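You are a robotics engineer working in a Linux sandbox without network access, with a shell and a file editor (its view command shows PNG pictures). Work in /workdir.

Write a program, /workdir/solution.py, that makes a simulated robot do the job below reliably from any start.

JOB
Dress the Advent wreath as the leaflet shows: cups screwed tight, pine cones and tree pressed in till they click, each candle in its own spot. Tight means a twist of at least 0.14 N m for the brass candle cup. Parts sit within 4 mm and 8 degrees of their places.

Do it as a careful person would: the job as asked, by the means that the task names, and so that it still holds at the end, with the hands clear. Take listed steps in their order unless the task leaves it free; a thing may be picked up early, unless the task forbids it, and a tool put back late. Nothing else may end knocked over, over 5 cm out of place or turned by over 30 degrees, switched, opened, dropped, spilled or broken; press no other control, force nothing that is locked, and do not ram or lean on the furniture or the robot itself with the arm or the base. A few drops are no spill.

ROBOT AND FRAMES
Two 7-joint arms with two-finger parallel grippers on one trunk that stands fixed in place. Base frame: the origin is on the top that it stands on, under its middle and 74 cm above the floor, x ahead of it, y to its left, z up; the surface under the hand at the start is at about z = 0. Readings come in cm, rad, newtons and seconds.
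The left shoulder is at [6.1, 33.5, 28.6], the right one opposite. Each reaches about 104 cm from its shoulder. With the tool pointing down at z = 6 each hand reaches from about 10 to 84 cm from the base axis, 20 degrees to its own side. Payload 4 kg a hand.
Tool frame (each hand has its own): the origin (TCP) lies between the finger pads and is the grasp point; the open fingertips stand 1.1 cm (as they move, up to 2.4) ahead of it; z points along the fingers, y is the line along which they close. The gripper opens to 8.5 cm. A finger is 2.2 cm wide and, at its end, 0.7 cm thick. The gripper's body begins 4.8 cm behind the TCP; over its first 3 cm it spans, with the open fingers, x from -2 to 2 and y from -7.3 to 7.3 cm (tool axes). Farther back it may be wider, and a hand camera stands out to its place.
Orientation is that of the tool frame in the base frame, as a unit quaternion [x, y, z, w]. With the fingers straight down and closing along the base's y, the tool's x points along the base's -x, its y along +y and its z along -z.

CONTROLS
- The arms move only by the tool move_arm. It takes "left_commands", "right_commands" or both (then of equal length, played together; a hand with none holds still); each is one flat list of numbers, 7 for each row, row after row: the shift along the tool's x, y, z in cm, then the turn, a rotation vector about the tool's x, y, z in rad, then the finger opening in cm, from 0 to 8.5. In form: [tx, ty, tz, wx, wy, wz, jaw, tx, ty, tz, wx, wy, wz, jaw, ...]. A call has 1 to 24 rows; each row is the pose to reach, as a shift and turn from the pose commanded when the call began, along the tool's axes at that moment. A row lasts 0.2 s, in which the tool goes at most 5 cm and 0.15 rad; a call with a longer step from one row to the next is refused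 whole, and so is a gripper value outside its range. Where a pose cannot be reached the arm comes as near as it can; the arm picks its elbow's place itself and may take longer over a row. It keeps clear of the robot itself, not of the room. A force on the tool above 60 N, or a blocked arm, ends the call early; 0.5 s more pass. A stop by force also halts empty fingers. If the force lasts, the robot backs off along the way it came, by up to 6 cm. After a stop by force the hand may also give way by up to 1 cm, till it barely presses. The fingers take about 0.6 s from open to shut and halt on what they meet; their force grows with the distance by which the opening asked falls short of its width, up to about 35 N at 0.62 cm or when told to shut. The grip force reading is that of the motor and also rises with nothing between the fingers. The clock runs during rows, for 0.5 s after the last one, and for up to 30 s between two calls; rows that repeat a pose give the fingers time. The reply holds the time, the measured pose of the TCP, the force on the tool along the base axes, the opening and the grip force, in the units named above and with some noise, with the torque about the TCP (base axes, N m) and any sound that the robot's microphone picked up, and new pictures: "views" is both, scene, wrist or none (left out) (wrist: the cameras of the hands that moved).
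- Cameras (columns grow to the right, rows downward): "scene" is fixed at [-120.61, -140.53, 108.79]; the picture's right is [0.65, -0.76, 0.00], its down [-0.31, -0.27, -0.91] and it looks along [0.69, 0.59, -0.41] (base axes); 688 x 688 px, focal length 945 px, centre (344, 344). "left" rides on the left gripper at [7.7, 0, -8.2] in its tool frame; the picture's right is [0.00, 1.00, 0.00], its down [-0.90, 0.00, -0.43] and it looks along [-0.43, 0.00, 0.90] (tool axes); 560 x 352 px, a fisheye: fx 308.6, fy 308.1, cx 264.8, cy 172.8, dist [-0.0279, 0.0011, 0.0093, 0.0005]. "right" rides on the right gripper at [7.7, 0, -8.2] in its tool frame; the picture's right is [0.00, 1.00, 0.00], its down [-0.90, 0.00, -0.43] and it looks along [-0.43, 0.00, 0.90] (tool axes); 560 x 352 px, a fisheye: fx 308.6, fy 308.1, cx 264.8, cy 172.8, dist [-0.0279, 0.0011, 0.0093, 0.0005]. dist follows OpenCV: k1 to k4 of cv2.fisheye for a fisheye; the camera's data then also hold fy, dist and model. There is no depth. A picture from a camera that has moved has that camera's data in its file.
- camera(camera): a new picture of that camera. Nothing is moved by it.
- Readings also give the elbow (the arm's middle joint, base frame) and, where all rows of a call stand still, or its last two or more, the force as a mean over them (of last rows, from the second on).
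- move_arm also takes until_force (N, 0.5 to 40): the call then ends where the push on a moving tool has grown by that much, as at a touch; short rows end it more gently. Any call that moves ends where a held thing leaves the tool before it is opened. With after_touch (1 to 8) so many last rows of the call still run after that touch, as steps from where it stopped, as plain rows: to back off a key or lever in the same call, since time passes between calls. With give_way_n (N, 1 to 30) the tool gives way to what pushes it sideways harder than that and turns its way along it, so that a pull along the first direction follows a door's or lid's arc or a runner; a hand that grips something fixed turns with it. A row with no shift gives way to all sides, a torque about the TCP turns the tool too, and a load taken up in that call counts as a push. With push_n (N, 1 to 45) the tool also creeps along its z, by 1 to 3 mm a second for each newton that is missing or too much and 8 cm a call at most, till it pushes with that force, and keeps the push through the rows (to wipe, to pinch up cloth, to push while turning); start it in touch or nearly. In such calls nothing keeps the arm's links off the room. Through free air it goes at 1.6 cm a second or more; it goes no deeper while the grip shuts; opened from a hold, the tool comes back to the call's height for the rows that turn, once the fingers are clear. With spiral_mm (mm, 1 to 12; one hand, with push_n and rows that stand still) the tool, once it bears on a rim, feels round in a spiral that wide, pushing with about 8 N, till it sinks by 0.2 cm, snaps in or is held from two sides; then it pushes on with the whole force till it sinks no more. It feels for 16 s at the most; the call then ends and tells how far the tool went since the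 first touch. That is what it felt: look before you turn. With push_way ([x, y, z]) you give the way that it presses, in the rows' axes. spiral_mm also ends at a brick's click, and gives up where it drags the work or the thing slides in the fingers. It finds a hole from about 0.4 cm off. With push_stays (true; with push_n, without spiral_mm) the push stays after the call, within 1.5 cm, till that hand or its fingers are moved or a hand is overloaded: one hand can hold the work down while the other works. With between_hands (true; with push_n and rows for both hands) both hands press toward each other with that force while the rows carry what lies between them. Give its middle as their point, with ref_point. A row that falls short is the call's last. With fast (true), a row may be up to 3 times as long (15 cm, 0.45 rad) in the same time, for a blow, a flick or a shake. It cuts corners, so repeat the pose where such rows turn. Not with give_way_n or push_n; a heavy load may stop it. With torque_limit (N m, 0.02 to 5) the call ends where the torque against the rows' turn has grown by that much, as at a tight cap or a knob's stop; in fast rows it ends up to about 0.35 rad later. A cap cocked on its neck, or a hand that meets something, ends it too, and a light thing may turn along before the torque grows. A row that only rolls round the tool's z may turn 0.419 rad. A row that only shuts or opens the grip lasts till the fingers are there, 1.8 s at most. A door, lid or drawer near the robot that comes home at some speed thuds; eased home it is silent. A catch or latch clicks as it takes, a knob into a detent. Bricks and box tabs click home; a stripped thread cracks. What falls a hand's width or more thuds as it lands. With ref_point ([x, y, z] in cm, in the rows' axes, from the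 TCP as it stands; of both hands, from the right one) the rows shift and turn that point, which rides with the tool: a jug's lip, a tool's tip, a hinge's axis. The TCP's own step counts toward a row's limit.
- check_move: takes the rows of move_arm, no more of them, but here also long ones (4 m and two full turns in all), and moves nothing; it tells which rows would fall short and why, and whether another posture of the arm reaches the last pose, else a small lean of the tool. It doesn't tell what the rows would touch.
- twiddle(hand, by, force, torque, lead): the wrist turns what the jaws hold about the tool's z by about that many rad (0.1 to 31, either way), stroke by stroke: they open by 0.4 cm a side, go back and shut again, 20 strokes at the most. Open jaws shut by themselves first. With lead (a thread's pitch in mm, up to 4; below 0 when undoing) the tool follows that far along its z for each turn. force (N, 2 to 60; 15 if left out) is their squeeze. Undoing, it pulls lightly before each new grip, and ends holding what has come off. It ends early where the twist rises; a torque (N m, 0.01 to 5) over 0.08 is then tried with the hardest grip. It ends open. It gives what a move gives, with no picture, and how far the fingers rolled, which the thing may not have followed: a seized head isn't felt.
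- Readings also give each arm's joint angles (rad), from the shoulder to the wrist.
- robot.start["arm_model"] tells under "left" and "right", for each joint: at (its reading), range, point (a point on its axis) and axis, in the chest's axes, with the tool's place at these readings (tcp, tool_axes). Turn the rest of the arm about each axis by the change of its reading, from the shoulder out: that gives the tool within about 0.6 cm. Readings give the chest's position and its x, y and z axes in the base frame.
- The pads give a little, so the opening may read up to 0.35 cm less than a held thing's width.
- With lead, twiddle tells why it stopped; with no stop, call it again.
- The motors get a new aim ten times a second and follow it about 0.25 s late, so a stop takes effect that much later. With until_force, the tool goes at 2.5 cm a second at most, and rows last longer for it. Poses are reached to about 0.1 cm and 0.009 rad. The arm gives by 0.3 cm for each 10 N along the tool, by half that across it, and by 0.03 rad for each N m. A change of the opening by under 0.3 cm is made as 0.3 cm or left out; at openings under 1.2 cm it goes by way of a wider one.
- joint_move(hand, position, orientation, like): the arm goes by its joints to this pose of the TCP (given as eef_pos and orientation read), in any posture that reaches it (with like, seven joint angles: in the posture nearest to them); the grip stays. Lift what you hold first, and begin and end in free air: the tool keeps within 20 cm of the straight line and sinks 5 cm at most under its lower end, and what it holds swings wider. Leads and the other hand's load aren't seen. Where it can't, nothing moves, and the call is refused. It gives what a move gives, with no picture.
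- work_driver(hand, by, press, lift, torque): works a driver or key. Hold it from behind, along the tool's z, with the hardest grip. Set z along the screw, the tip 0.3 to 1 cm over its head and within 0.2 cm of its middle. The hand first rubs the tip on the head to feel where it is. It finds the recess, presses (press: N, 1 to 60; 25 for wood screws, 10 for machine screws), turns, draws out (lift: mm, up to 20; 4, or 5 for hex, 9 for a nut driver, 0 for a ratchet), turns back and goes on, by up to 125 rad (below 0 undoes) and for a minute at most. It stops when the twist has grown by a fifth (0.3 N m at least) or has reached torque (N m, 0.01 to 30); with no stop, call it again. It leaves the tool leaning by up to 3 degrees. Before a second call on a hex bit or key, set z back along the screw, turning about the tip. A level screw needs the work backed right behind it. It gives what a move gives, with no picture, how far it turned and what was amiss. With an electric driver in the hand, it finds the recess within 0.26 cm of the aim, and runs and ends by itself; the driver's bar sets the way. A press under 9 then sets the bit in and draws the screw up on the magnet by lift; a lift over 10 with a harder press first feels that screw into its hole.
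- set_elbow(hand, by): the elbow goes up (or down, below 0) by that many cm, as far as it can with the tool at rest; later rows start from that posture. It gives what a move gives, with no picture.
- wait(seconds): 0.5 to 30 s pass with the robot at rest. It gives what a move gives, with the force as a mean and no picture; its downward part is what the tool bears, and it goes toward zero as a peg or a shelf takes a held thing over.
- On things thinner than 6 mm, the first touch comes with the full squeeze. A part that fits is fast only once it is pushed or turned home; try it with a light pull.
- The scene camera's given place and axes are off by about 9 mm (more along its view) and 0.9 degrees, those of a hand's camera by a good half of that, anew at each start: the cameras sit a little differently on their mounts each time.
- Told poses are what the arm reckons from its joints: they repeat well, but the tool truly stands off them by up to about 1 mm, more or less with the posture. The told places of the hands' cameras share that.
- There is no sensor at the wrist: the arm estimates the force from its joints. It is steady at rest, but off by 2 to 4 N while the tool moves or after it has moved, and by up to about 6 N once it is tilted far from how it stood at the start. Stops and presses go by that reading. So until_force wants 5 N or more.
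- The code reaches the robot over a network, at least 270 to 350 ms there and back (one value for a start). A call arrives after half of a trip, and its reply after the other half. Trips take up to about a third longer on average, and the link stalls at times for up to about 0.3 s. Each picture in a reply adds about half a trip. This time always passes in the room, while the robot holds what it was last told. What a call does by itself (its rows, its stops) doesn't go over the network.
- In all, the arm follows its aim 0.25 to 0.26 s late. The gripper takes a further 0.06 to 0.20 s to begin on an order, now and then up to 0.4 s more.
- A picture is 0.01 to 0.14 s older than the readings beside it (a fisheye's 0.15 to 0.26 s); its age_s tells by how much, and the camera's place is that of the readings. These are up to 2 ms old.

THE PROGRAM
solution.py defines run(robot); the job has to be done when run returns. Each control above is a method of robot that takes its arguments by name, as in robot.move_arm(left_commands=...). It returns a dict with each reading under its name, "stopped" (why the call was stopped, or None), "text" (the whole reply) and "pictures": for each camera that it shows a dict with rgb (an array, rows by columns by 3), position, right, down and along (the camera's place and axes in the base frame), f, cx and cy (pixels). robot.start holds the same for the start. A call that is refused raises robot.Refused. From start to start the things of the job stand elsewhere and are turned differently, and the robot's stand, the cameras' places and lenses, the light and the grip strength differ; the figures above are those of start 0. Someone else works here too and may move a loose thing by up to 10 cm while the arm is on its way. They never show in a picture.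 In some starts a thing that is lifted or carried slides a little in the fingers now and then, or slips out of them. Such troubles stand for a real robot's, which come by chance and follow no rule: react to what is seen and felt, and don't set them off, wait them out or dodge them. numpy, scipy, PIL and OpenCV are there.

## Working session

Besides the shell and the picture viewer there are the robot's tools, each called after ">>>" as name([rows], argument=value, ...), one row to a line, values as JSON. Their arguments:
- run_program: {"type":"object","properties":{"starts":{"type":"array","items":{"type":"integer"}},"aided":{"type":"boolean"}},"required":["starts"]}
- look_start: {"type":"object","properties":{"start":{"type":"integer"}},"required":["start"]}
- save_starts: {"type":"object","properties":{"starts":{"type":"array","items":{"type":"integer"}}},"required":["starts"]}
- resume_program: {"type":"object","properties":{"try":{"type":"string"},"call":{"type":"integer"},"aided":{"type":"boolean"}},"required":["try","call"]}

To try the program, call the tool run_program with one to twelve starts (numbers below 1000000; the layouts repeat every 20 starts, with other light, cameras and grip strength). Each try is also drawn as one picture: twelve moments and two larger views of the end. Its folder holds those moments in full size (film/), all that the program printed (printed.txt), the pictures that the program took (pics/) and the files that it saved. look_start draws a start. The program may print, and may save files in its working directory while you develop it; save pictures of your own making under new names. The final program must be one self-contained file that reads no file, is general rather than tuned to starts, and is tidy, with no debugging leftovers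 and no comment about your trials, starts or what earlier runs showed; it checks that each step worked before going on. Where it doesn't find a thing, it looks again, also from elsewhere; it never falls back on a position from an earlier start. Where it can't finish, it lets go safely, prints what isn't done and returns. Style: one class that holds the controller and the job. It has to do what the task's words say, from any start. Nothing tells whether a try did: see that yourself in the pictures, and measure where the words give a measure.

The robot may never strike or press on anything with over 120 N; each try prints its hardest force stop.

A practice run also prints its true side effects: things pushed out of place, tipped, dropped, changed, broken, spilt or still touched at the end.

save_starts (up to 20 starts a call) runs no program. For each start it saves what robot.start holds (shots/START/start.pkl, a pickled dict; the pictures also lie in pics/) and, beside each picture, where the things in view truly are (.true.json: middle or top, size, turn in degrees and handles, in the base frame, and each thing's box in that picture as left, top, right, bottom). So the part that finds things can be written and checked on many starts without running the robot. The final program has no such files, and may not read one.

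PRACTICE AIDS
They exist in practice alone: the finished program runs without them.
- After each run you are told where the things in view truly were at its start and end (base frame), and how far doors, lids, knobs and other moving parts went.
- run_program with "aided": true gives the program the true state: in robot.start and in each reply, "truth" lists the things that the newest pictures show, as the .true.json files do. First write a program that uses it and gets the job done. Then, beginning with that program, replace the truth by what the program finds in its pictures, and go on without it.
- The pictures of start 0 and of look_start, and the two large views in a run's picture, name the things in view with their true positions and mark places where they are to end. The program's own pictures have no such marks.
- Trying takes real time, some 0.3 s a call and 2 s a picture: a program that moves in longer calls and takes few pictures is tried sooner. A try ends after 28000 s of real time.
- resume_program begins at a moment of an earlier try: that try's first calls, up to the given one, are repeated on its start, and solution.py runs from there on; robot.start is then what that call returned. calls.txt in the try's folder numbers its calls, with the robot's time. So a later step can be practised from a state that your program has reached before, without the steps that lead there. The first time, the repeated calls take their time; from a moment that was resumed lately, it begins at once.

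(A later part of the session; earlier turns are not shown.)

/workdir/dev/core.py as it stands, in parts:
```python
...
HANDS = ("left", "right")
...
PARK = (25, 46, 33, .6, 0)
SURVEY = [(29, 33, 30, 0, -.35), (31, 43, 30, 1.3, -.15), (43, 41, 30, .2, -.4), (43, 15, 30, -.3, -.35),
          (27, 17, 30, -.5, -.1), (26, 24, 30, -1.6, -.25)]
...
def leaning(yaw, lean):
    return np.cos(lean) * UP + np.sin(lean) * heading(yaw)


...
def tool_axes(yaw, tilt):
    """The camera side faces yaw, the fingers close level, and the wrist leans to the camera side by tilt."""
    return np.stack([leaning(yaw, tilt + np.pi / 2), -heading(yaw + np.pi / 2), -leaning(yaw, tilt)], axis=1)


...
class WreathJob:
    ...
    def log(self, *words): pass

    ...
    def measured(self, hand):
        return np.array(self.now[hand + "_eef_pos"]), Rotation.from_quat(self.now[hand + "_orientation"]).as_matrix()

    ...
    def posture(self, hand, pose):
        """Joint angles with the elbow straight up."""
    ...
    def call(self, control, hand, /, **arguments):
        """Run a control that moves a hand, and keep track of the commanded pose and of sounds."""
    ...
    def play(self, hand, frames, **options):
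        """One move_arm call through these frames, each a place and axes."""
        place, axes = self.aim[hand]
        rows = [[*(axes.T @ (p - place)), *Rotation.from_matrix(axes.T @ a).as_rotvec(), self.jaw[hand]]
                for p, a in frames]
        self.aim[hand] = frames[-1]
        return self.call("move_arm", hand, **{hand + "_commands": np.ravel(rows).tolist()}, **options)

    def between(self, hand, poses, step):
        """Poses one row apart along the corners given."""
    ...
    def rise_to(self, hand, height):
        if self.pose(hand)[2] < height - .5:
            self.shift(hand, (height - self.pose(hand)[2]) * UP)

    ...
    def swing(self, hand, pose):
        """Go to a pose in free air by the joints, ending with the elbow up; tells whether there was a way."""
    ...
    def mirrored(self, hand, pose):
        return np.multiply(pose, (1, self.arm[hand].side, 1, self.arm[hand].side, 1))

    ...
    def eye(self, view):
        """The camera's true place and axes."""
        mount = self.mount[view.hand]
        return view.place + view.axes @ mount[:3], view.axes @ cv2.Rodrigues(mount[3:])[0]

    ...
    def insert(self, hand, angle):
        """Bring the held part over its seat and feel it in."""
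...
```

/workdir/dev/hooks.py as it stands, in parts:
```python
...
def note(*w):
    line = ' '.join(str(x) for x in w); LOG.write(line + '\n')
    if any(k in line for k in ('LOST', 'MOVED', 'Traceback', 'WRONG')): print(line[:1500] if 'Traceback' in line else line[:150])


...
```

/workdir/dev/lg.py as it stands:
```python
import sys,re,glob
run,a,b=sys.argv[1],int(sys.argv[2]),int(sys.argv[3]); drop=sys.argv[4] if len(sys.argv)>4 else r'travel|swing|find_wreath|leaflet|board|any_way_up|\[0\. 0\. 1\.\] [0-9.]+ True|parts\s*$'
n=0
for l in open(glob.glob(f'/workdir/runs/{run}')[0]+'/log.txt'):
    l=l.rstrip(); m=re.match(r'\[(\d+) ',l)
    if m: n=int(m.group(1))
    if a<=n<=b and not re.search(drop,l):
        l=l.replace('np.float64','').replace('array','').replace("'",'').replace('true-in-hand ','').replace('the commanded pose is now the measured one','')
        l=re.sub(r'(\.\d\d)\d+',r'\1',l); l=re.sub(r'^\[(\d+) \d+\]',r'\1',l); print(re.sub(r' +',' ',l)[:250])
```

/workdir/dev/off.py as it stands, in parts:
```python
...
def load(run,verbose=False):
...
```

View /workdir/pics/m.png

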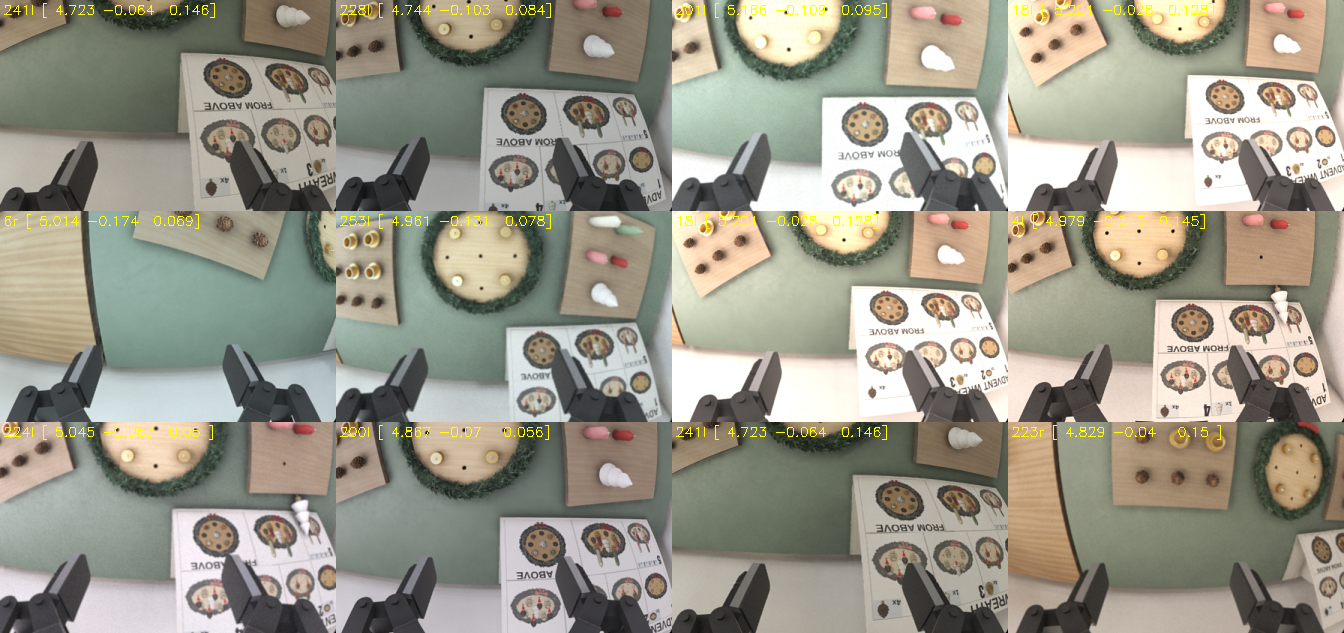

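```bash
cd /workdir && N='find_wreath|leaflet|board|any_way_up|\[0\. 0\. 1\.\] [0-9.]+ True|parts\s*$'; python3 dev/lg.py 015_start57 50 58 "$N" | cut -c1-260; for a in "50 347" "53 840" "57 434" "58 839" "59 460" "57 899"; do set -- $a; echo "== $a"; python3 dev/lg.py 015_start$1 $(($2-7)) $2 "$N|stopovers|view|held" | cut -c1-200 | tail -6; done; grep -h "force" runs/015_start58/log.txt | grep -v "until\|press" | cut -c1-200 | head
```

```text
51 travel left [29.96 -2.71 13. -0.98 0. ] height 13.0 score 1.8
53 travel left [29.57 -3.86 13. 0.32 0. ] height 13.0 score 1.8
55 travel left [29.99 -4.39 24. 1.02 0. ] height 24.0 score 1.8
57 calibrate left 25 [ 0.07 0. 1.3 -0.01 0.01 -0. 30.53 -3.51 3.15] rms 0.27
57 wreath 26 score 0.0 twist [0. 0. 0.] holes [ 0.06 -0.04 -0. ] [30.59 -3.55 3.14]
 tree [42.23 25.59 0.12] [ 0.71 -0.01 0.7 ] 0.53 False
 cream [18.54 19.09 0.2 ] [0. 0. 1.] 0.43 False
57 STEP (cup, 45)
57 plan cup [ 26.54 -27.76 1.8 ] [0. 0. 1.] {cost: 0.64, hand: right, height: 2.6, width: 2.96, risk: 0.03, offset: [0.23, 0.06, 4.42, 0.26, 0.13], spare: 1.8, merit: 1.79, goal: (([25.5 , -8.64, 3.6 ]), (0.78), 0)}
57 travel left [25. 46. 33. 0.6 0. ] height 33.0 score 1.8
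 STOP 58 move_arm stopped in row 16 (left hand): the arm was blocked; 
58 TROUBLE the left hand did not get to its place
58 swing left [25.34 42.93 32.93 0.47 0. ]
== 50 347
346 STEP (cone, 90)
346 plan cone [ 42.81 -20.14 0.4 ] [0. 0. 1.] {cost: 0.0, hand: right, height: 3.1, width: 2.86, risk: 0.0, offset: [-0.0, 0.0, 4.54, 1.57, 0.0], spare: 1.8, merit: 1.75, goal: (([34.25, -0.85, 1. ]),
346 travel left [25. 46. 33. 0.6 0. ] height 33.0 score 1.8
 STOP 347 move_arm stopped in row 16 (left hand): the arm was blocked (upper arm on something outside); 
347 TROUBLE the left hand did not get to its place
347 swing left [25.84 40.22 32.9 0.35 0. ]
== 53 840
834 travel right [ 43.09 -21.64 18.01 2.26 -0.1 ] height 18.01 score 1.8
836 examined cone [ 46.26 -24.18 3.97] [-0.83 0.5 -0.23] 0.32
836 plan cone [ 46.26 -24.18 3.97] [-0.83 0.5 -0.23] {cost: 2.37, hand: right, height: 3.1, width: 2.86, risk: 1.31, offset: [-3.97, 2.38, -0.05, 5.74, -1.18], spare: 1.8, merit: -3.89, goal: (([26.4 
837 swing right [ 43.09 -21.64 26. 0.3 0. ]
838 travel right [ 42.3 -21.8 9.92 5.74 -1.18] height 25.95 score 1.8
840 TROUBLE the right hand did not get to its place
== 57 434
429 swing right [33.56 -3.91 26. 0.81 0. ]
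430 travel right [ 25. -46. 33. -0.6 0. ] height 33.0 score 1.8
431 swing left [25. 46. 33. 0.6 0. ]
432 travel left [33.82 -4.07 12.8 5.46 0.52] height 32.99 score 0.3
433 swing left [33.82 -4.07 30. 5.46 0.52]
434 TROUBLE the left hand did not get to its place
== 58 839
834 locate cone 0.46 [-0.11 -0.05]
836 gripped 3.08 at [ 39.78 -18.05 4.41 0.71 0.79]
837 travel left [32.3 15.42 12.46 4.71 -0.99] height 22.46 score 1.8
 STOP 839 move_arm stopped in row 7 (left hand): the arm was blocked (upper arm on something outside); 
839 TROUBLE the left hand did not get to its place
839 travel left [ 39.67 -18. 8.14 0.71 0.79] height 22.48 score 1.8
== 59 460
453 locate cone 0.44 [ 0.15 -0.17]
457 gripped 3.08 at [38.27 45.2 4.43 2.45 0.79]
458 travel left [34.86 15.3 12.39 4.71 -1.01] height 26.39 score 1.8
 STOP 460 move_arm stopped in row 20 (left hand): the arm was blocked; 
460 TROUBLE the left hand did not get to its place
460 travel left [38.28 45.22 8.37 2.45 0.79] height 26.49 score 1.8
== 57 899
899 TROUBLE the left hand met something while it looked round
899 swing left [27.27 19.69 29.88 -0.56 0. ]
   STOP 781 move_arm stopped in row 1 (left hand): the force on the tool passed its limit at 60 N (the readings are from after the stop); the commanded pose is now the measured one
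   STOP 1090 move_arm stopped in row 8 (left hand): the force on the tool passed its limit at 60 N (the readings are from after the stop); the commanded pose is now the measured one
```

```bash
cd /workdir && cat > solution.py <<'E'
def run(robot):
    s = robot.start
    for h in ('left', 'right'):
        print(h, s[h + '_eef_pos'], 'elbow', s[h + '_elbow'], 'q', s[h + '_joint angles'])
    robot.camera(camera='scene')
E
```

```text
(no output)
```

>>> resume_program(try="015_start57", call=58, aided=true)

```text
start 57: the program ran to its end; ended at 137 s after 1 calls; force stops 0; side effects: none; picture: runs/019_start57/film.png
truly, at the start (base frame, cm): fir wreath middle [30.0, -3.5, 2.6], turned -90.0 degrees; cream advent candle middle [18.5, 19.2, 6.2], turned -90.0 degrees; green advent candle middle [18.6, 26.7, 5.5], turned -90.0 degrees; pink advent candle middle [26.5, 19.1, 4.7], turned -90.0 degrees; red advent candle middle [26.6, 26.6, 4.0], turned -90.0 degrees; brass candle cup middle [18.6, -28.9, 3.5], turned -82.0 degrees; brass candle cup middle [19.7, -36.3, 3.5], turned -82.0 degrees; brass candle cup middle [26.5, -27.8, 3.5], turned -82.0 degrees; brass candle cup middle [27.6, -35.2, 3.5], turned -82.0 degrees; pine cone middle [35.0, -26.6, 3.2], turned -82.0 degrees; pine cone middle [36.0, -34.0, 3.2], turned -82.0 degrees; pine cone middle [37.0, -41.4, 3.2], turned -82.0 degrees; pine cone middle [28.6, -42.6, 3.2], turned -82.0 degrees; white wooden tree middle [46.3, 25.5, 3.9], turned 98.0 degrees; second wreath parts board middle [29.2, -36.0, 1.3], turned -82.0 degrees; wreath leaflet middle [56.5, 22.5, 13.3], turned -90.0 degrees
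truly, at the end (base frame, cm): fir wreath middle [30.0, -3.5, 2.6], turned -90.0 degrees; cream advent candle middle [18.5, 19.2, 6.2], turned -90.0 degrees; green advent candle middle [18.6, 26.7, 5.5], turned -90.0 degrees; pink advent candle middle [26.5, 19.1, 4.7], turned -90.0 degrees; red advent candle middle [26.6, 26.6, 4.0], turned -90.0 degrees; brass candle cup middle [18.6, -28.9, 3.5], turned -82.0 degrees; brass candle cup middle [19.7, -36.3, 3.5], turned -82.0 degrees; brass candle cup middle [26.5, -27.8, 3.5], turned -82.0 degrees; brass candle cup middle [27.6, -35.2, 3.5], turned -82.0 degrees; pine cone middle [35.0, -26.6, 3.2], turned -82.0 degrees; pine cone middle [36.0, -34.0, 3.2], turned -82.0 degrees; pine cone middle [37.0, -41.4, 3.2], turned -82.0 degrees; pine cone middle [28.6, -42.6, 3.2], turned -82.0 degrees; white wooden tree middle [46.3, 25.5, 3.9], turned 98.0 degrees; second wreath parts board middle [29.2, -36.0, 1.3], turned -82.0 degrees; first wreath parts board middle [28.1, 27.6, 0.9], turned -90.0 degrees
left [25.33, 42.94, 32.92] elbow [-4.39, 51.5, 64.88] q [1.023, -0.541, 0.843, 1.995, 0.407, 1.545, -0.897]
right [24.82, -45.95, 33.0] elbow [-4.8, -36.42, 69.1] q [0.244, -0.279, 0.625, 1.97, 0.164, 1.4, -0.272]
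```

```bash
cd /workdir && grep -h bounds runs/01[45]_*/log.txt | awk '{print $(NF-2),$(NF-1),$NF}' | sed 's/np.float64//g' | sort | uniq -c | sort -rn | head -12; cat > dev/probe.py <<'E'


class Probe(Dev):
    def say(self, hand, tag):
        q = np.array(self.now[hand + '_joint angles']); m = self.posture(hand, self.pose(hand)); a = self.arm[hand]
        ideal = a.shoulder + a.links[0] * leaning(-a.side * m[0], m[1])
        note(f"{self.now['clock']:.0f} {tag} {self.pose(hand)} el {np.array(self.now[hand + '_elbow'])} ideal {ideal} q {q} dq {np.abs(q - m).max():.2f} {self.now['stopped'] or ''}")
    def run(self):
        h = 'left'
        for hand in HANDS:
            self.rise_to(hand, 33); self.swing(hand, self.mirrored(hand, SURVEY[0]))
        self.say(h, 'swung')
        route = [(30, -4, 26, -3.0, 0), (30, -4, 26, -1, 0), (30, -4, 30, 1.0, 0), (25, 40, 33, .6, 0), (30, 5, 26, -1.2, 0), (25, 46, 33, .6, 0), (39, -18, 25, .71, .79), (32, 15, 25, -1.57, -.99), (32, 15, 14, -1.57, -.99), (32, 15, 30, -1.57, -.99), (20, 30, 26, 1, -.3), (33, 8, 26, -1, 0)]
        for fix in (False, True):
            for pose in route:
                rows = self.between(h, [self.pose(h), np.array(pose, float)], 4.0)
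                for k in range(0, len(rows), 5):
                    self.play(h, [(r[:3], tool_axes(*r[3:])) for r in rows[k:k + 5]]); self.say(h, '  row')
                    if self.now[h + '_elbow'][1] > 46 or fix and k + 5 >= len(rows):
                        try:
                            self.call('set_elbow', h, hand=h, by=20); self.say(h, 'ELBOW'); note('      ', self.now['text'][:160])
                        except self.robot.Refused as e: note('refused', e)
            self.swing(h, self.mirrored(h, SURVEY[0])); self.say(h, 'swung')


def run(robot):
    Probe(robot).run()
E
./mk hooks probe
```

```text
    142 ((73.0), (-55.0), (68.0))
     17 ((73.0), (-50.0), (73.0))
     14 ((74.0), (-55.0), (68.0))
     12 ((68.0), (-65.0), (58.0))
      8 ((68.0), (-50.0), (73.0))
      4 ((73.0), (-50.0), (72.0))
      1 ((73.0), (-55.0), (29.0))
```

>>> run_program(starts=[52], aided=true)

```text
start 52: the program crashed; ended at 91 s after 44 calls; force stops 0; side effects: none; picture: runs/020_start52/film.png
truly, at the start (base frame, cm): fir wreath middle [35.0, 11.5, 2.6], turned -90.0 degrees; cream advent candle middle [25.3, 34.1, 6.2], turned -90.0 degrees; green advent candle middle [25.3, 41.6, 5.5], turned -90.0 degrees; pink advent candle middle [33.3, 34.0, 4.7], turned -90.0 degrees; red advent candle middle [33.3, 41.5, 4.0], turned -90.0 degrees; brass candle cup middle [15.5, -4.1, 1.7], turned -7.0 degrees; brass candle cup middle [26.4, -23.3, 3.5], turned -83.0 degrees; brass candle cup middle [33.4, -14.9, 3.5], turned -83.0 degrees; brass candle cup middle [34.3, -22.4, 3.5], turned -83.0 degrees; pine cone middle [41.9, -13.9, 3.2], turned -83.0 degrees; pine cone middle [42.8, -21.4, 3.2], turned -83.0 degrees; pine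 cone middle [43.7, -28.8, 3.2], turned -83.0 degrees; pine cone middle [35.2, -29.8, 3.2], turned -83.0 degrees; white wooden tree middle [41.8, 38.0, 5.9], turned -90.0 degrees; second wreath parts board middle [35.9, -23.2, 1.3], turned -83.0 degrees; wreath leaflet middle [61.5, 37.5, 13.3], turned -90.0 degrees
truly, at the end (base frame, cm): fir wreath middle [35.0, 11.5, 2.6], turned -90.0 degrees; cream advent candle middle [25.3, 34.1, 6.2], turned -90.0 degrees; green advent candle middle [25.3, 41.6, 5.5], turned -90.0 degrees; pink advent candle middle [33.3, 34.0, 4.7], turned -90.0 degrees; red advent candle middle [33.3, 41.5, 4.0], turned -90.0 degrees; brass candle cup middle [15.5, -4.1, 1.7], turned -7.0 degrees; brass candle cup middle [26.4, -23.3, 3.5], turned -83.0 degrees; brass candle cup middle [33.4, -14.9, 3.5], turned -83.0 degrees; brass candle cup middle [34.3, -22.4, 3.5], turned -83.0 degrees; pine cone middle [41.9, -13.9, 3.2], turned -83.0 degrees; pine cone middle [42.8, -21.4, 3.2], turned -83.0 degrees; pine cone middle [43.7, -28.8, 3.2], turned -83.0 degrees; pine cone middle [35.2, -29.8, 3.2], turned -83.0 degrees; white wooden tree middle [41.8, 38.0, 5.9], turned -90.0 degrees; second wreath parts board middle [35.9, -23.2, 1.3], turned -83.0 degrees; first wreath parts board middle [34.9, 42.5, 0.9], turned -90.0 degrees
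Traceback (most recent call last):
  File "solution.py", line 1448, in run
    Probe(robot).run()
    ~~~~~~~~~~~~~~~~^^
  File "solution.py", line 1439, in run
    self.play(h, [(r[:3], tool_axes(*r[3:])) for r in rows[k:k + 5]]); self.say(h, '  row')
    ~~~~~~~~~^^^^^^^^^^^^^^^^^^^^^^^^^^^^^^^^^^^^^^^^^^^^^^^^^^^^^^^^
  File "solution.py", line 332, in play
    return self.call("move_arm", hand, **{hand + "_commands": np.ravel(rows).tolist()}, **options)
           ~~~~~~~~~^^^^^^^^^^^^^^^^^^^^^^^^^^^^^^^^^^^^^^^^^^^^^^^^^^^^^^^^^^^^^^^^^^^^^^^^^^^^^^
  File "solution.py", line 319, in call
    self.now = getattr(self.robot, control)(**arguments)
               ~~~~~~~~~~~~~~~~~~~~~~~~~~~~^^^^^^^^^^^^^
  File "solution.py", line 1379, in g
    r = f(**k); s.n += 1
Refused: row 1 steps farther than a row can; nothing moved
```

```bash
cd /workdir && sed -E 's/ +/ /g; s/\[ /[/g; s/([0-9]\.[0-9])[0-9]* /\1 /g' runs/020_start52/log.txt | cut -c1-200 | grep -v swing | head -60; grep -l "(29.0)" runs/01[45]_*/log.txt
```

```text
18 swung [29. 33. 29.9 0. -0.35] el [-12.0 33.1 66.61] ideal [-12.0 33.0 66.62] q [-0.0 -0.4 -0.0 2.2 -0.0 0.9 0.02] dq 0.0 
20 row [29.1 25.8 29.2 -0.5 -0.28] el [-7.4 36.9 68.21] ideal [-7.6 35.0 68.35] q [0.2 -0.3 0.0 2.2 -0.1 1. 0.44] dq 0.1 
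21 row [29.3 18.7 28.4 -1.1 -0.21] el [-0.2 36.6 70.09] ideal [-0.5 35.5 70.08] q [0.4 -0.1 0.0 2.1 -0.1 1.0 0.84] dq 0.0 
23 row [29.5 11.6 27.6 -1.7 -0.15] el [6.8 33.1 70.7 ] ideal [6.5 32.6 70.66] q [0.5 0.0 -0.0 1.9 -0.1 1.1 1.19] dq 0.0 
25 row [29.7 4.5 26.9 -2.3 -0.08] el [12.3 28.5 69.9 ] ideal [11.3 27.3 69.93] q [0.6 0.1 -0.1 1.7 -0.0 1.1 1.5 ] dq 0.1 
27 row [29.9 -2.5 26.1 -2.8 -0.01] el [15.9 23.4 68.3 ] ideal [13.7 21.7 68.37] q [0.8 0.3 -0.2 1.6 0.0 1.2 1.84] dq 0.2 
28 row [30. -4. 26. -3. -0.] el [16.8 22.3 67.89] ideal [13.9 20.6 68.02] q [0.8 0.3 -0.2 1.5 0.1 1.2 1.92] dq 0.2 
30 row [30. -4. 26. -2.4 -0. ] el [15.7 21.8 68. ] ideal [13.9 20.6 68.02] q [0.8 0.3 -0.1 1.5 0.0 1.2 1.37] dq 0.1 
32 row [30. -4. 26. -1.8 -0. ] el [14.7 21.4 68.11] ideal [13.9 20.6 68.02] q [0.9 0.3 -0.0 1.5 0.0 1.2 0.81] dq 0.0 
34 row [30. -4. 26. -1.2 -0. ] el [13.4 20.5 68.11] ideal [13.9 20.6 68.02] q [1.0 0.3 0.1 1.5 -0.0 1.2 0.28] dq 0.1 
35 row [30. -4. 26. -1. -0.] el [13.1 20.3 68.09] ideal [13.9 20.6 68.02] q [1.0 0.3 0.1 1.5 -0.0 1.2 0.06] dq 0.1 
37 row [30. -4. 27.1 -0.4 -0. ] el [12.1 20.0 68.2 ] ideal [13.7 21. 68.15] q [1.1 0.3 0.2 1.5 -0.0 1.2 -0.5 ] dq 0.2 
39 row [30. -4. 28.3 0.1 -0. ] el [10.7 19.6 68.19] ideal [13.5 21.2 68.27] q [1.2 0.3 0.3 1.5 -0.1 1.2 -1.04] dq 0.3 
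40 row [30. -4. 29.5 0.7 -0. ] el [9.8 19.3 68.19] ideal [13.4 21.5 68.38] q [1.3 0.3 0.4 1.5 -0.1 1.3 -1.61] dq 0.4 
42 row [30. -4. 30. 1. -0.] el [9.4 19.2 68.2 ] ideal [13.3 21.6 68.41] q [1.3 0.3 0.5 1.5 -0.1 1.3 -1.82] dq 0.5 
44 row [27.9 14.3 31.2 0.8 -0. ] el [5.8 35.4 70.59] ideal [4.8 33.9 70.64] q [1.2 -0.0 0.5 1.9 0.0 1.2 -1.57] dq 0.5 
46 row [25.8 32.6 32.5 0.6 -0. ] el [0.1 51.2 66.1 ] ideal [-5.0 33.1 69.18] q [1.2 -0.4 0.7 2.0 0.3 1.4 -1.27] dq 1.2 
48 ELBOW [25.8 32.7 32.5 0.6 0. ] el [-4.4 40.3 68.71] ideal [-5.0 33.1 69.18] q [0.5 -0.3 0.3 2.0 0.1 1.4 -0.89] dq 0.5 
 clock: 48.0
left_eef_pos: [25.8, 32.7, 32.52]
left_orientation: [0.945, 0.328, 0.0, 0.003]
left_wrist_force: [0.4, -1.1, 1.1]
left_torque: [0.1, -0.06, 0.11]
le
49 row [25. 40. 33. 0.6 -0. ] el [-6.1 40.8 68.1 ] ideal [-4.0 29.3 69.27] q [0.5 -0.3 0.5 2.0 0.2 1.4 -0.61] dq 0.8 
51 row [26.5 29.0 30.8 0.0 -0. ] el [-1.5 40.5 69.3 ] ideal [-3.3 34.7 69.57] q [0.7 -0.2 0.3 2.0 0.1 1.3 -0.41] dq 0.5 
53 row [28.1 18.1 28.6 -0.5 -0. ] el [4.5 35.7 70.59] ideal [3.6 34.5 70.57] q [0.9 -0.0 0.2 2. 0.0 1.2 -0.1 ] dq 0.3 
55 row [29.6 7.1 26.4 -1.0 -0. ] el [9.7 27.7 70.21] ideal [10.2 28.3 70.18] q [1.0 0.1 0.2 1.8 -0.0 1.1 0.3 ] dq 0.2 
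56 row [30. 5. 26. -1.2 -0. ] el [10.8 25.9 69.82] ideal [11.3 26.7 69.85] q [1.0 0.2 0.2 1.8 -0.0 1.1 0.39] dq 0.2 
58 row [28.3 18.6 28.3 -0.6 -0. ] el [4.5 35.8 70.5] ideal [3.6 34.5 70.57] q [0.9 -0.0 0.3 2.0 0.0 1.2 0. ] dq 0.3 
60 row [26.6 32.3 30.6 0. -0. ] el [-2.8 41.3 68.9] ideal [-3.7 33.3 69.52] q [0.7 -0.3 0.4 2.0 0.1 1.3 -0.26] dq 0.6 
62 row [25. 46. 33. 0.6 -0. ] el [-5.5 39.6 68.48] ideal [-0.4 28.5 69.93] q [0.4 -0.3 0.7 1.9 0.2 1.4 -0.37] dq 1.0 
64 row [29.1 27.1 30.6 0.6 0.23] el [5.0 34.3 70.61] ideal [5.0 33.0 70.65] q [0.5 -0.0 0.5 1.9 -0.1 1.4 -0.67] dq 0.5 
66 row [33.2 8.3 28.2 0.6 0.46] el [16.3 24.8 68.51] ideal [17.6 28.0 68.71] q [0.7 0.3 0.4 1.7 -0.5 1.4 -0.82] dq 0.4 
68 row [37.3 -10.4 25.9 0.7 0.7 ] el [26.1 15.0 60.9 ] ideal [28.1 18.3 61.21] q [0.7 0.6 0.3 1.2 -0.8 1.5 -1.01] dq 0.3 
69 row [39. -18. 25. 0.7 0.79] el [29.9 11.6 55.9 ] ideal [31.5 14.1 56.19] q [0.7 0.8 0.2 1.0 -0.9 1.5 -1.13] dq 0.2 
71 row [37.6 -11.4 25. 0.2 0.43] el [25. 10.1 58.41] ideal [27.5 12.9 58.65] q [0.9 0.7 0.3 0.9 -0.5 1.6 -0.85] dq 0.3 
73 row [36.2 -4.8 25. -0.2 0.08] el [16.3 14.9 65.1 ] ideal [19.1 17.5 65.43] q [1.0 0.5 0.3 1.3 -0.2 1.3 -0.5 ] dq 0.3 
75 row [34.8 1.8 25. -0.6 -0.28] el [9.4 27.1 70.11] ideal [10.3 27.9 70.13] q [1.1 0.1 0.3 1.9 0.0 0.7 -0.18] dq 0.3 
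77 row [33.4 8.4 25. -1.1 -0.63] el [5.2 37.6 70.41] ideal [3.4 34.0 70.57] q [1.2 -0.1 0.7 2.3 -0.7 0.4 1.27] dq 0.8 
79 row [32. 15. 25. -1.5 -0.99] el [14.3 55.6 63.09] ideal [16.7 36.2 69.12] q [1.8 -0.6 1.8 2.3 -0.6 0.7 2.09] dq 2.1 
82 ELBOW [32.0 14.9 24.9 -1.5 -0.99] el [15.6 41.0 68.8 ] ideal [16.8 36.2 69.12] q [2.3 -0.3 2.5 2.3 -0.9 1.0 2.52] dq 2.5 
 clock: 81.8
left_eef_pos: [32.06, 14.96, 24.94]
left_orientation: [-0.622, 0.623, -0.334, -0.335]
left_wrist_force: [2.1, 0.8, 0.7]
left_torque: [-0.09, 0.13, -
83 row [32. 15. 14. -1.5 -0.99] el [26.1 54.9 58.43] ideal [30. 40.2 62.36] q [2.2 -0.7 2.4 2.4 -0.9 0.5 2.81] dq 2.5 
85 ELBOW [31.9 15. 13.9 -1.5 -0.99] el [28.9 43.9 62.11] ideal [30.1 40.3 62.27] q [2.6 -0.6 2.9 2.4 -1.1 0.9 3.04] dq 2.9 
 clock: 85.3
left_eef_pos: [31.98, 15.0, 13.96]
left_orientation: [-0.62, 0.624, -0.338, -0.335]
left_wrist_force: [2.6, 0.9, 0.8]
left_torque: [-0.07, 0.2, -0.0
87 row [32. 15. 30. -1.5 -0.99] el [11.0 36.8 70.2 ] ideal [11.7 34.7 70.23] q [2.2 -0.1 2.5 2.2 -0.8 1.2 2.38] dq 2.5 
89 row [29.3 18.2 29.1 -1.0 -0.84] el [-2.7 21.9 68.31] ideal [-6. 27.8 68.59] q [2.3 0.3 3.0 2.5 -0.9 1.2 2.12] dq 3.0 
90 row [29.3 18.6 29.3 -0.9 -0.82] el [-4.5 20.9 67.49] ideal [-8.1 27.4 67.84] q [2.4 0.3 3.0 2.5 -0.9 1.2 2.05] dq 3.0 
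runs/014_start49/log.txt
```

```bash
cd /workdir && cat > /tmp/k1.py <<'E'
import sys,re; sys.path.insert(0,'/workdir/dev')
from off import *
from scipy.optimize import least_squares
st=pickle.load(open('/workdir/shots/12/start.pkl','rb')); M=st['arm_model']['left']
for h in HANDS: print(h,np.round(st['arm_model'][h]['range'],2).tolist())
def fk(q):
    R=np.eye(3); t=np.array(st['chest position'],float); P=[];A=[]
    for a0,p,ax,qi in zip(M['at'],M['point'],M['axis'],q):
        p=np.array(p);ax=np.array(ax); P.append(R@p+t); A.append(R@ax)
        r=Rotation.from_rotvec(ax/np.linalg.norm(ax)*(qi-a0)).as_matrix(); t=t+R@(p-r@p); R=R@r
    return np.array(P),np.array(A),R@M['tcp']+t,R@np.array(M['tool_axes']).T
rows=[]
for l in open('/workdir/runs/020_start52/log.txt'):
    m=re.match(r'(\d+) +(\w+) \[(.*?)\] el \[(.*?)\] ideal \[(.*?)\] q \[(.*?)\]',l)
    if m: rows.append((m[2],*(np.array(m[i].split(),float) for i in (3,4,6))))
P,A,t,R=fk(rows[3][3]); print(t,rows[3][1],P[3],rows[3][2]); print(R,'\n',tool_axes(*rows[3][1][3:]))
def follow(q,a,b,w,n=10,pull=0,q0=None):
    q=q.copy()
    for pose in np.linspace(a,b,n+1)[1:]:
        for _ in range(2):
            P,A,t,R=fk(q); Jm=np.vstack([np.cross(A,t-P).T,A.T])*w
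            e=np.r_[pose[:3]-t,Rotation.from_matrix(tool_axes(*pose[3:])@R.T).as_rotvec()]
            q+=w*(np.linalg.pinv(Jm)@e)
    return q
def res(w,show=False):
    out=[]
    for a,b in zip(rows,rows[1:]):
        if b[0]!='row': continue
        q=follow(a[3],a[1],b[1],w); e=fk(q)[0][3]-b[2]; out.append(e)
        if show: print(b[1],e,(q-b[3]))
    return np.ravel(out)
print(np.abs(res(np.ones(7),True)).mean())
E
python3 /tmp/k1.py
```

```text
left [[-3.05, 3.05], [-2.2, 2.2], [-3.05, 3.05], [0.03, 2.53], [-3.05, 3.05], [-2.04, 2.04], [-3.05, 3.05]]
right [[-3.05, 3.05], [-2.2, 2.2], [-3.05, 3.05], [0.03, 2.53], [-3.05, 3.05], [-2.04, 2.04], [-3.05, 3.05]]
[29.27 11.54 27.84] [29.58 11.65 27.69 -1.73 -0.15] [ 6.64 33.25 70.66] [ 6.81 33.11 70.7 ]
[[-0.16 -0.99 -0.02]
 [-0.98  0.17 -0.15]
 [ 0.15 -0.   -0.99]] 
 [[-0.16 -0.99 -0.02]
 [-0.98  0.16 -0.15]
 [ 0.15 -0.   -0.99]]
[29.19 25.88 29.22 -0.58 -0.28] [ 0.19 -0.07  0.1 ] [-0.    0.   -0.   -0.   -0.    0.01  0.  ]
[29.38 18.77 28.46 -1.15 -0.21] [ 0.13 -0.1  -0.02] [-0.    0.   -0.   -0.    0.    0.   -0.01]
[29.58 11.65 27.69 -1.73 -0.15] [ 0.05 -0.   -0.05] [-0.    0.01  0.01 -0.   -0.   -0.    0.  ]
[29.77  4.54 26.92 -2.31 -0.08] [ 0.15 -0.22 -0.01] [ 0.01  0.    0.01 -0.    0.    0.01  0.01]
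[29.96 -2.58 26.15 -2.88 -0.01] [ 0.49  0.09 -0.1 ] [-0.03  0.01 -0.03 -0.    0.01  0.   -0.02]
[30. -4. 26. -3. -0.] [-0.04 -0.02 -0.05] [ 0.01  0.    0.   -0.   -0.   -0.   -0.  ]
[30.   -4.   26.   -2.41 -0.  ] [-0.04 -0.16 -0.05] [ 0.01  0.    0.02 -0.   -0.01 -0.01  0.  ]
[30.   -4.   26.   -1.82 -0.  ] [ 0.03 -0.24 -0.11] [ 0.    0.01  0.01 -0.01 -0.01  0.    0.01]
[30.   -4.   26.   -1.24 -0.  ] [ 0.33 -0.02 -0.1 ] [-0.01  0.01 -0.02 -0.    0.01  0.   -0.01]
[30. -4. 26. -1. -0.] [ 0.01 -0.14 -0.09] [ 0.01  0.01  0.01 -0.   -0.    0.   -0.  ]
[30.   -4.   27.18 -0.41 -0.  ] [-0.   -0.24 -0.12] [ 0.01  0.01  0.02  0.   -0.    0.    0.01]
[30.   -4.   28.35  0.18 -0.  ] [ 0.32 -0.07 -0.08] [-0.02  0.   -0.02 -0.01  0.01 -0.   -0.01]
[30.   -4.   29.53  0.76 -0.  ] [ 0.06 -0.36 -0.14] [ 0.01  0.01  0.01 -0.   -0.02  0.01  0.02]
[30. -4. 30.  1. -0.] [ 0.09 -0.36 -0.16] [-0.    0.01  0.   -0.   -0.01  0.01  0.  ]
[27.92 14.33 31.25  0.83 -0.  ] [ 0.18 -0.18  0.01] [ 0.04  0.01  0.04 -0.01  0.    0.01 -0.  ]
[25.83 32.67 32.5   0.67 -0.  ] [-0.6  -1.53  0.59] [-0.07  0.03 -0.02 -0.   -0.02 -0.02  0.05]
[25.  40.  33.   0.6 -0. ] [ 0.04  0.39 -0.06] [ 0.02 -0.    0.01  0.    0.    0.01 -0.01]
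[26.56 29.06 30.81  0.04 -0.  ] [ 0.03  0.43 -0.1 ] [ 0.03 -0.01  0.03  0.    0.   -0.   -0.01]
[28.12 18.12 28.62 -0.52 -0.  ] [-0.01  0.12 -0.05] [ 0.01 -0.01  0.02  0.   -0.01  0.   -0.  ]
[29.69  7.19 26.44 -1.09 -0.  ] [ 0.24  0.26 -0.03] [-0.05 -0.   -0.05 -0.01 -0.    0.    0.  ]
[30.   5.  26.  -1.2 -0. ] [-0.14  0.18  0.02] [ 0.   -0.01  0.01  0.   -0.01 -0.    0.  ]
[28.33 18.67 28.33 -0.6  -0.  ] [0.08 0.12 0.04] [ 0.02 -0.    0.02 -0.01  0.01  0.   -0.01]
[26.67 32.33 30.67  0.   -0.  ] [ 0.13 -0.42  0.1 ] [-0.02  0.01 -0.02 -0.01 -0.01  0.   -0.  ]
[25.  46.  33.   0.6 -0. ] [ 0.09 -0.09  0.09] [-0.01  0.   -0.   -0.   -0.01 -0.    0.  ]
[29.12 27.18 30.65  0.63  0.23] [0.03 0.12 0.02] [ 0.04 -0.    0.05 -0.    0.   -0.   -0.01]
[33.24  8.35 28.29  0.66  0.46] [0.11 0.3  0.05] [-0.03  0.   -0.03 -0.01  0.01 -0.   -0.01]
[ 37.35 -10.47  25.94   0.7    0.7 ] [0.1 0.1 0. ] [-0.01  0.   -0.    0.01 -0.01 -0.    0.  ]
[ 39.   -18.    25.     0.71   0.79] [-0.07  0.03  0.05] [ 0.01 -0.    0.01 -0.   -0.01  0.01  0.01]
[ 37.6  -11.4   25.     0.25   0.43] [ 0.24  0.13 -0.07] [-0.01  0.   -0.02 -0.01  0.01 -0.   -0.01]
[36.2  -4.8  25.   -0.2   0.08] [-0.03 -0.08 -0.  ] [ 0.    0.    0.01 -0.01 -0.01  0.01 -0.  ]
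[34.8   1.8  25.   -0.66 -0.28] [-0.03 -0.04  0.  ] [ 0.    0.01  0.01  0.   -0.01  0.    0.01]
[33.4   8.4  25.   -1.11 -0.63] [-0.7  -1.03  0.08] [-0.22  0.02 -0.21 -0.   -0.06  0.03  0.05]
[32.   15.   25.   -1.57 -0.99] [  8.2  -32.85   2.85] [-1.26  1.08 -0.63 -0.   -0.45  0.93  0.76]
[32.   15.   14.   -1.57 -0.99] [ 0.97 -4.1   1.98] [ 0.12  0.07  0.18 -0.   -0.09  0.13  0.1 ]
[32.   15.   30.   -1.57 -0.99] [ 0.77 -2.35  0.06] [ 0.37  0.01  0.42 -0.01 -0.02  0.07  0.06]
[29.39 18.26 29.13 -1.01 -0.84] [ 3.3  -4.22 -0.88] [-0.34  0.05 -0.21  0.01 -0.    0.15  0.11]
[29.3  18.64 29.35 -0.96 -0.82] [ 0.46 -0.62 -0.04] [-0.05  0.   -0.03  0.    0.    0.02  0.02]
0.7083716674704648
```

```bash
cd /workdir
python3 - <<'E'
s=open('/workdir/dev/probe.py').read()
i=s.index('        for fix in (False'); j=s.index('\n\ndef run')
s=s[:i]+'''        for pose in route:
            rows = self.between(h, [self.pose(h), np.array(pose, float)], 3.0)
            n = -(-len(rows) // 5)
            for k in np.linspace(0, len(rows), n + 1)[1:].round().astype(int):
                t = time.time(); ok = self.swing(h, rows[k - 1])
                self.say(h, f'hop {ok} miss {np.linalg.norm(self.measured(h)[0] - rows[k - 1][:3]):.2f} real {time.time() - t:.1f}')
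        for pose in route[::3]:
            ok = self.swing(h, np.array(pose, float)); self.say(h, f'long {ok}')
        note(self.now['text'])
'''+s[j:]
open('/workdir/dev/probe.py','w').write(s)
E
./mk hooks probe
```

```text
(no output)
```

>>> run_program(starts=[57], aided=true)

```text
start 57: the program ran to its end; ended at 160 s after 54 calls; force stops 0; side effects: none; picture: runs/021_start57/film.png
truly, at the start (base frame, cm): fir wreath middle [30.0, -3.5, 2.6], turned -90.0 degrees; cream advent candle middle [18.5, 19.2, 6.2], turned -90.0 degrees; green advent candle middle [18.6, 26.7, 5.5], turned -90.0 degrees; pink advent candle middle [26.5, 19.1, 4.7], turned -90.0 degrees; red advent candle middle [26.6, 26.6, 4.0], turned -90.0 degrees; brass candle cup middle [18.6, -28.9, 3.5], turned -82.0 degrees; brass candle cup middle [19.7, -36.3, 3.5], turned -82.0 degrees; brass candle cup middle [26.5, -27.8, 3.5], turned -82.0 degrees; brass candle cup middle [27.6, -35.2, 3.5], turned -82.0 degrees; pine cone middle [35.0, -26.6, 3.2], turned -82.0 degrees; pine cone middle [36.0, -34.0, 3.2], turned -82.0 degrees; pine cone middle [37.0, -41.4, 3.2], turned -82.0 degrees; pine cone middle [28.6, -42.6, 3.2], turned -82.0 degrees; white wooden tree middle [46.3, 25.5, 3.9], turned 98.0 degrees; second wreath parts board middle [29.2, -36.0, 1.3], turned -82.0 degrees; wreath leaflet middle [56.5, 22.5, 13.3], turned -90.0 degrees
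truly, at the end (base frame, cm): fir wreath middle [30.0, -3.5, 2.6], turned -90.0 degrees; cream advent candle middle [18.5, 19.2, 6.2], turned -90.0 degrees; green advent candle middle [18.6, 26.7, 5.5], turned -90.0 degrees; pink advent candle middle [26.5, 19.1, 4.7], turned -90.0 degrees; red advent candle middle [26.6, 26.6, 4.0], turned -90.0 degrees; brass candle cup middle [18.6, -28.9, 3.5], turned -82.0 degrees; brass candle cup middle [19.7, -36.3, 3.5], turned -82.0 degrees; brass candle cup middle [26.5, -27.8, 3.5], turned -82.0 degrees; brass candle cup middle [27.6, -35.2, 3.5], turned -82.0 degrees; pine cone middle [35.0, -26.6, 3.2], turned -82.0 degrees; pine cone middle [36.0, -34.0, 3.2], turned -82.0 degrees; pine cone middle [37.0, -41.4, 3.2], turned -82.0 degrees; pine cone middle [28.6, -42.6, 3.2], turned -82.0 degrees; white wooden tree middle [46.3, 25.5, 3.9], turned 98.0 degrees; second wreath parts board middle [29.2, -36.0, 1.3], turned -82.0 degrees; first wreath parts board middle [28.1, 27.6, 0.9], turned -90.0 degrees
```

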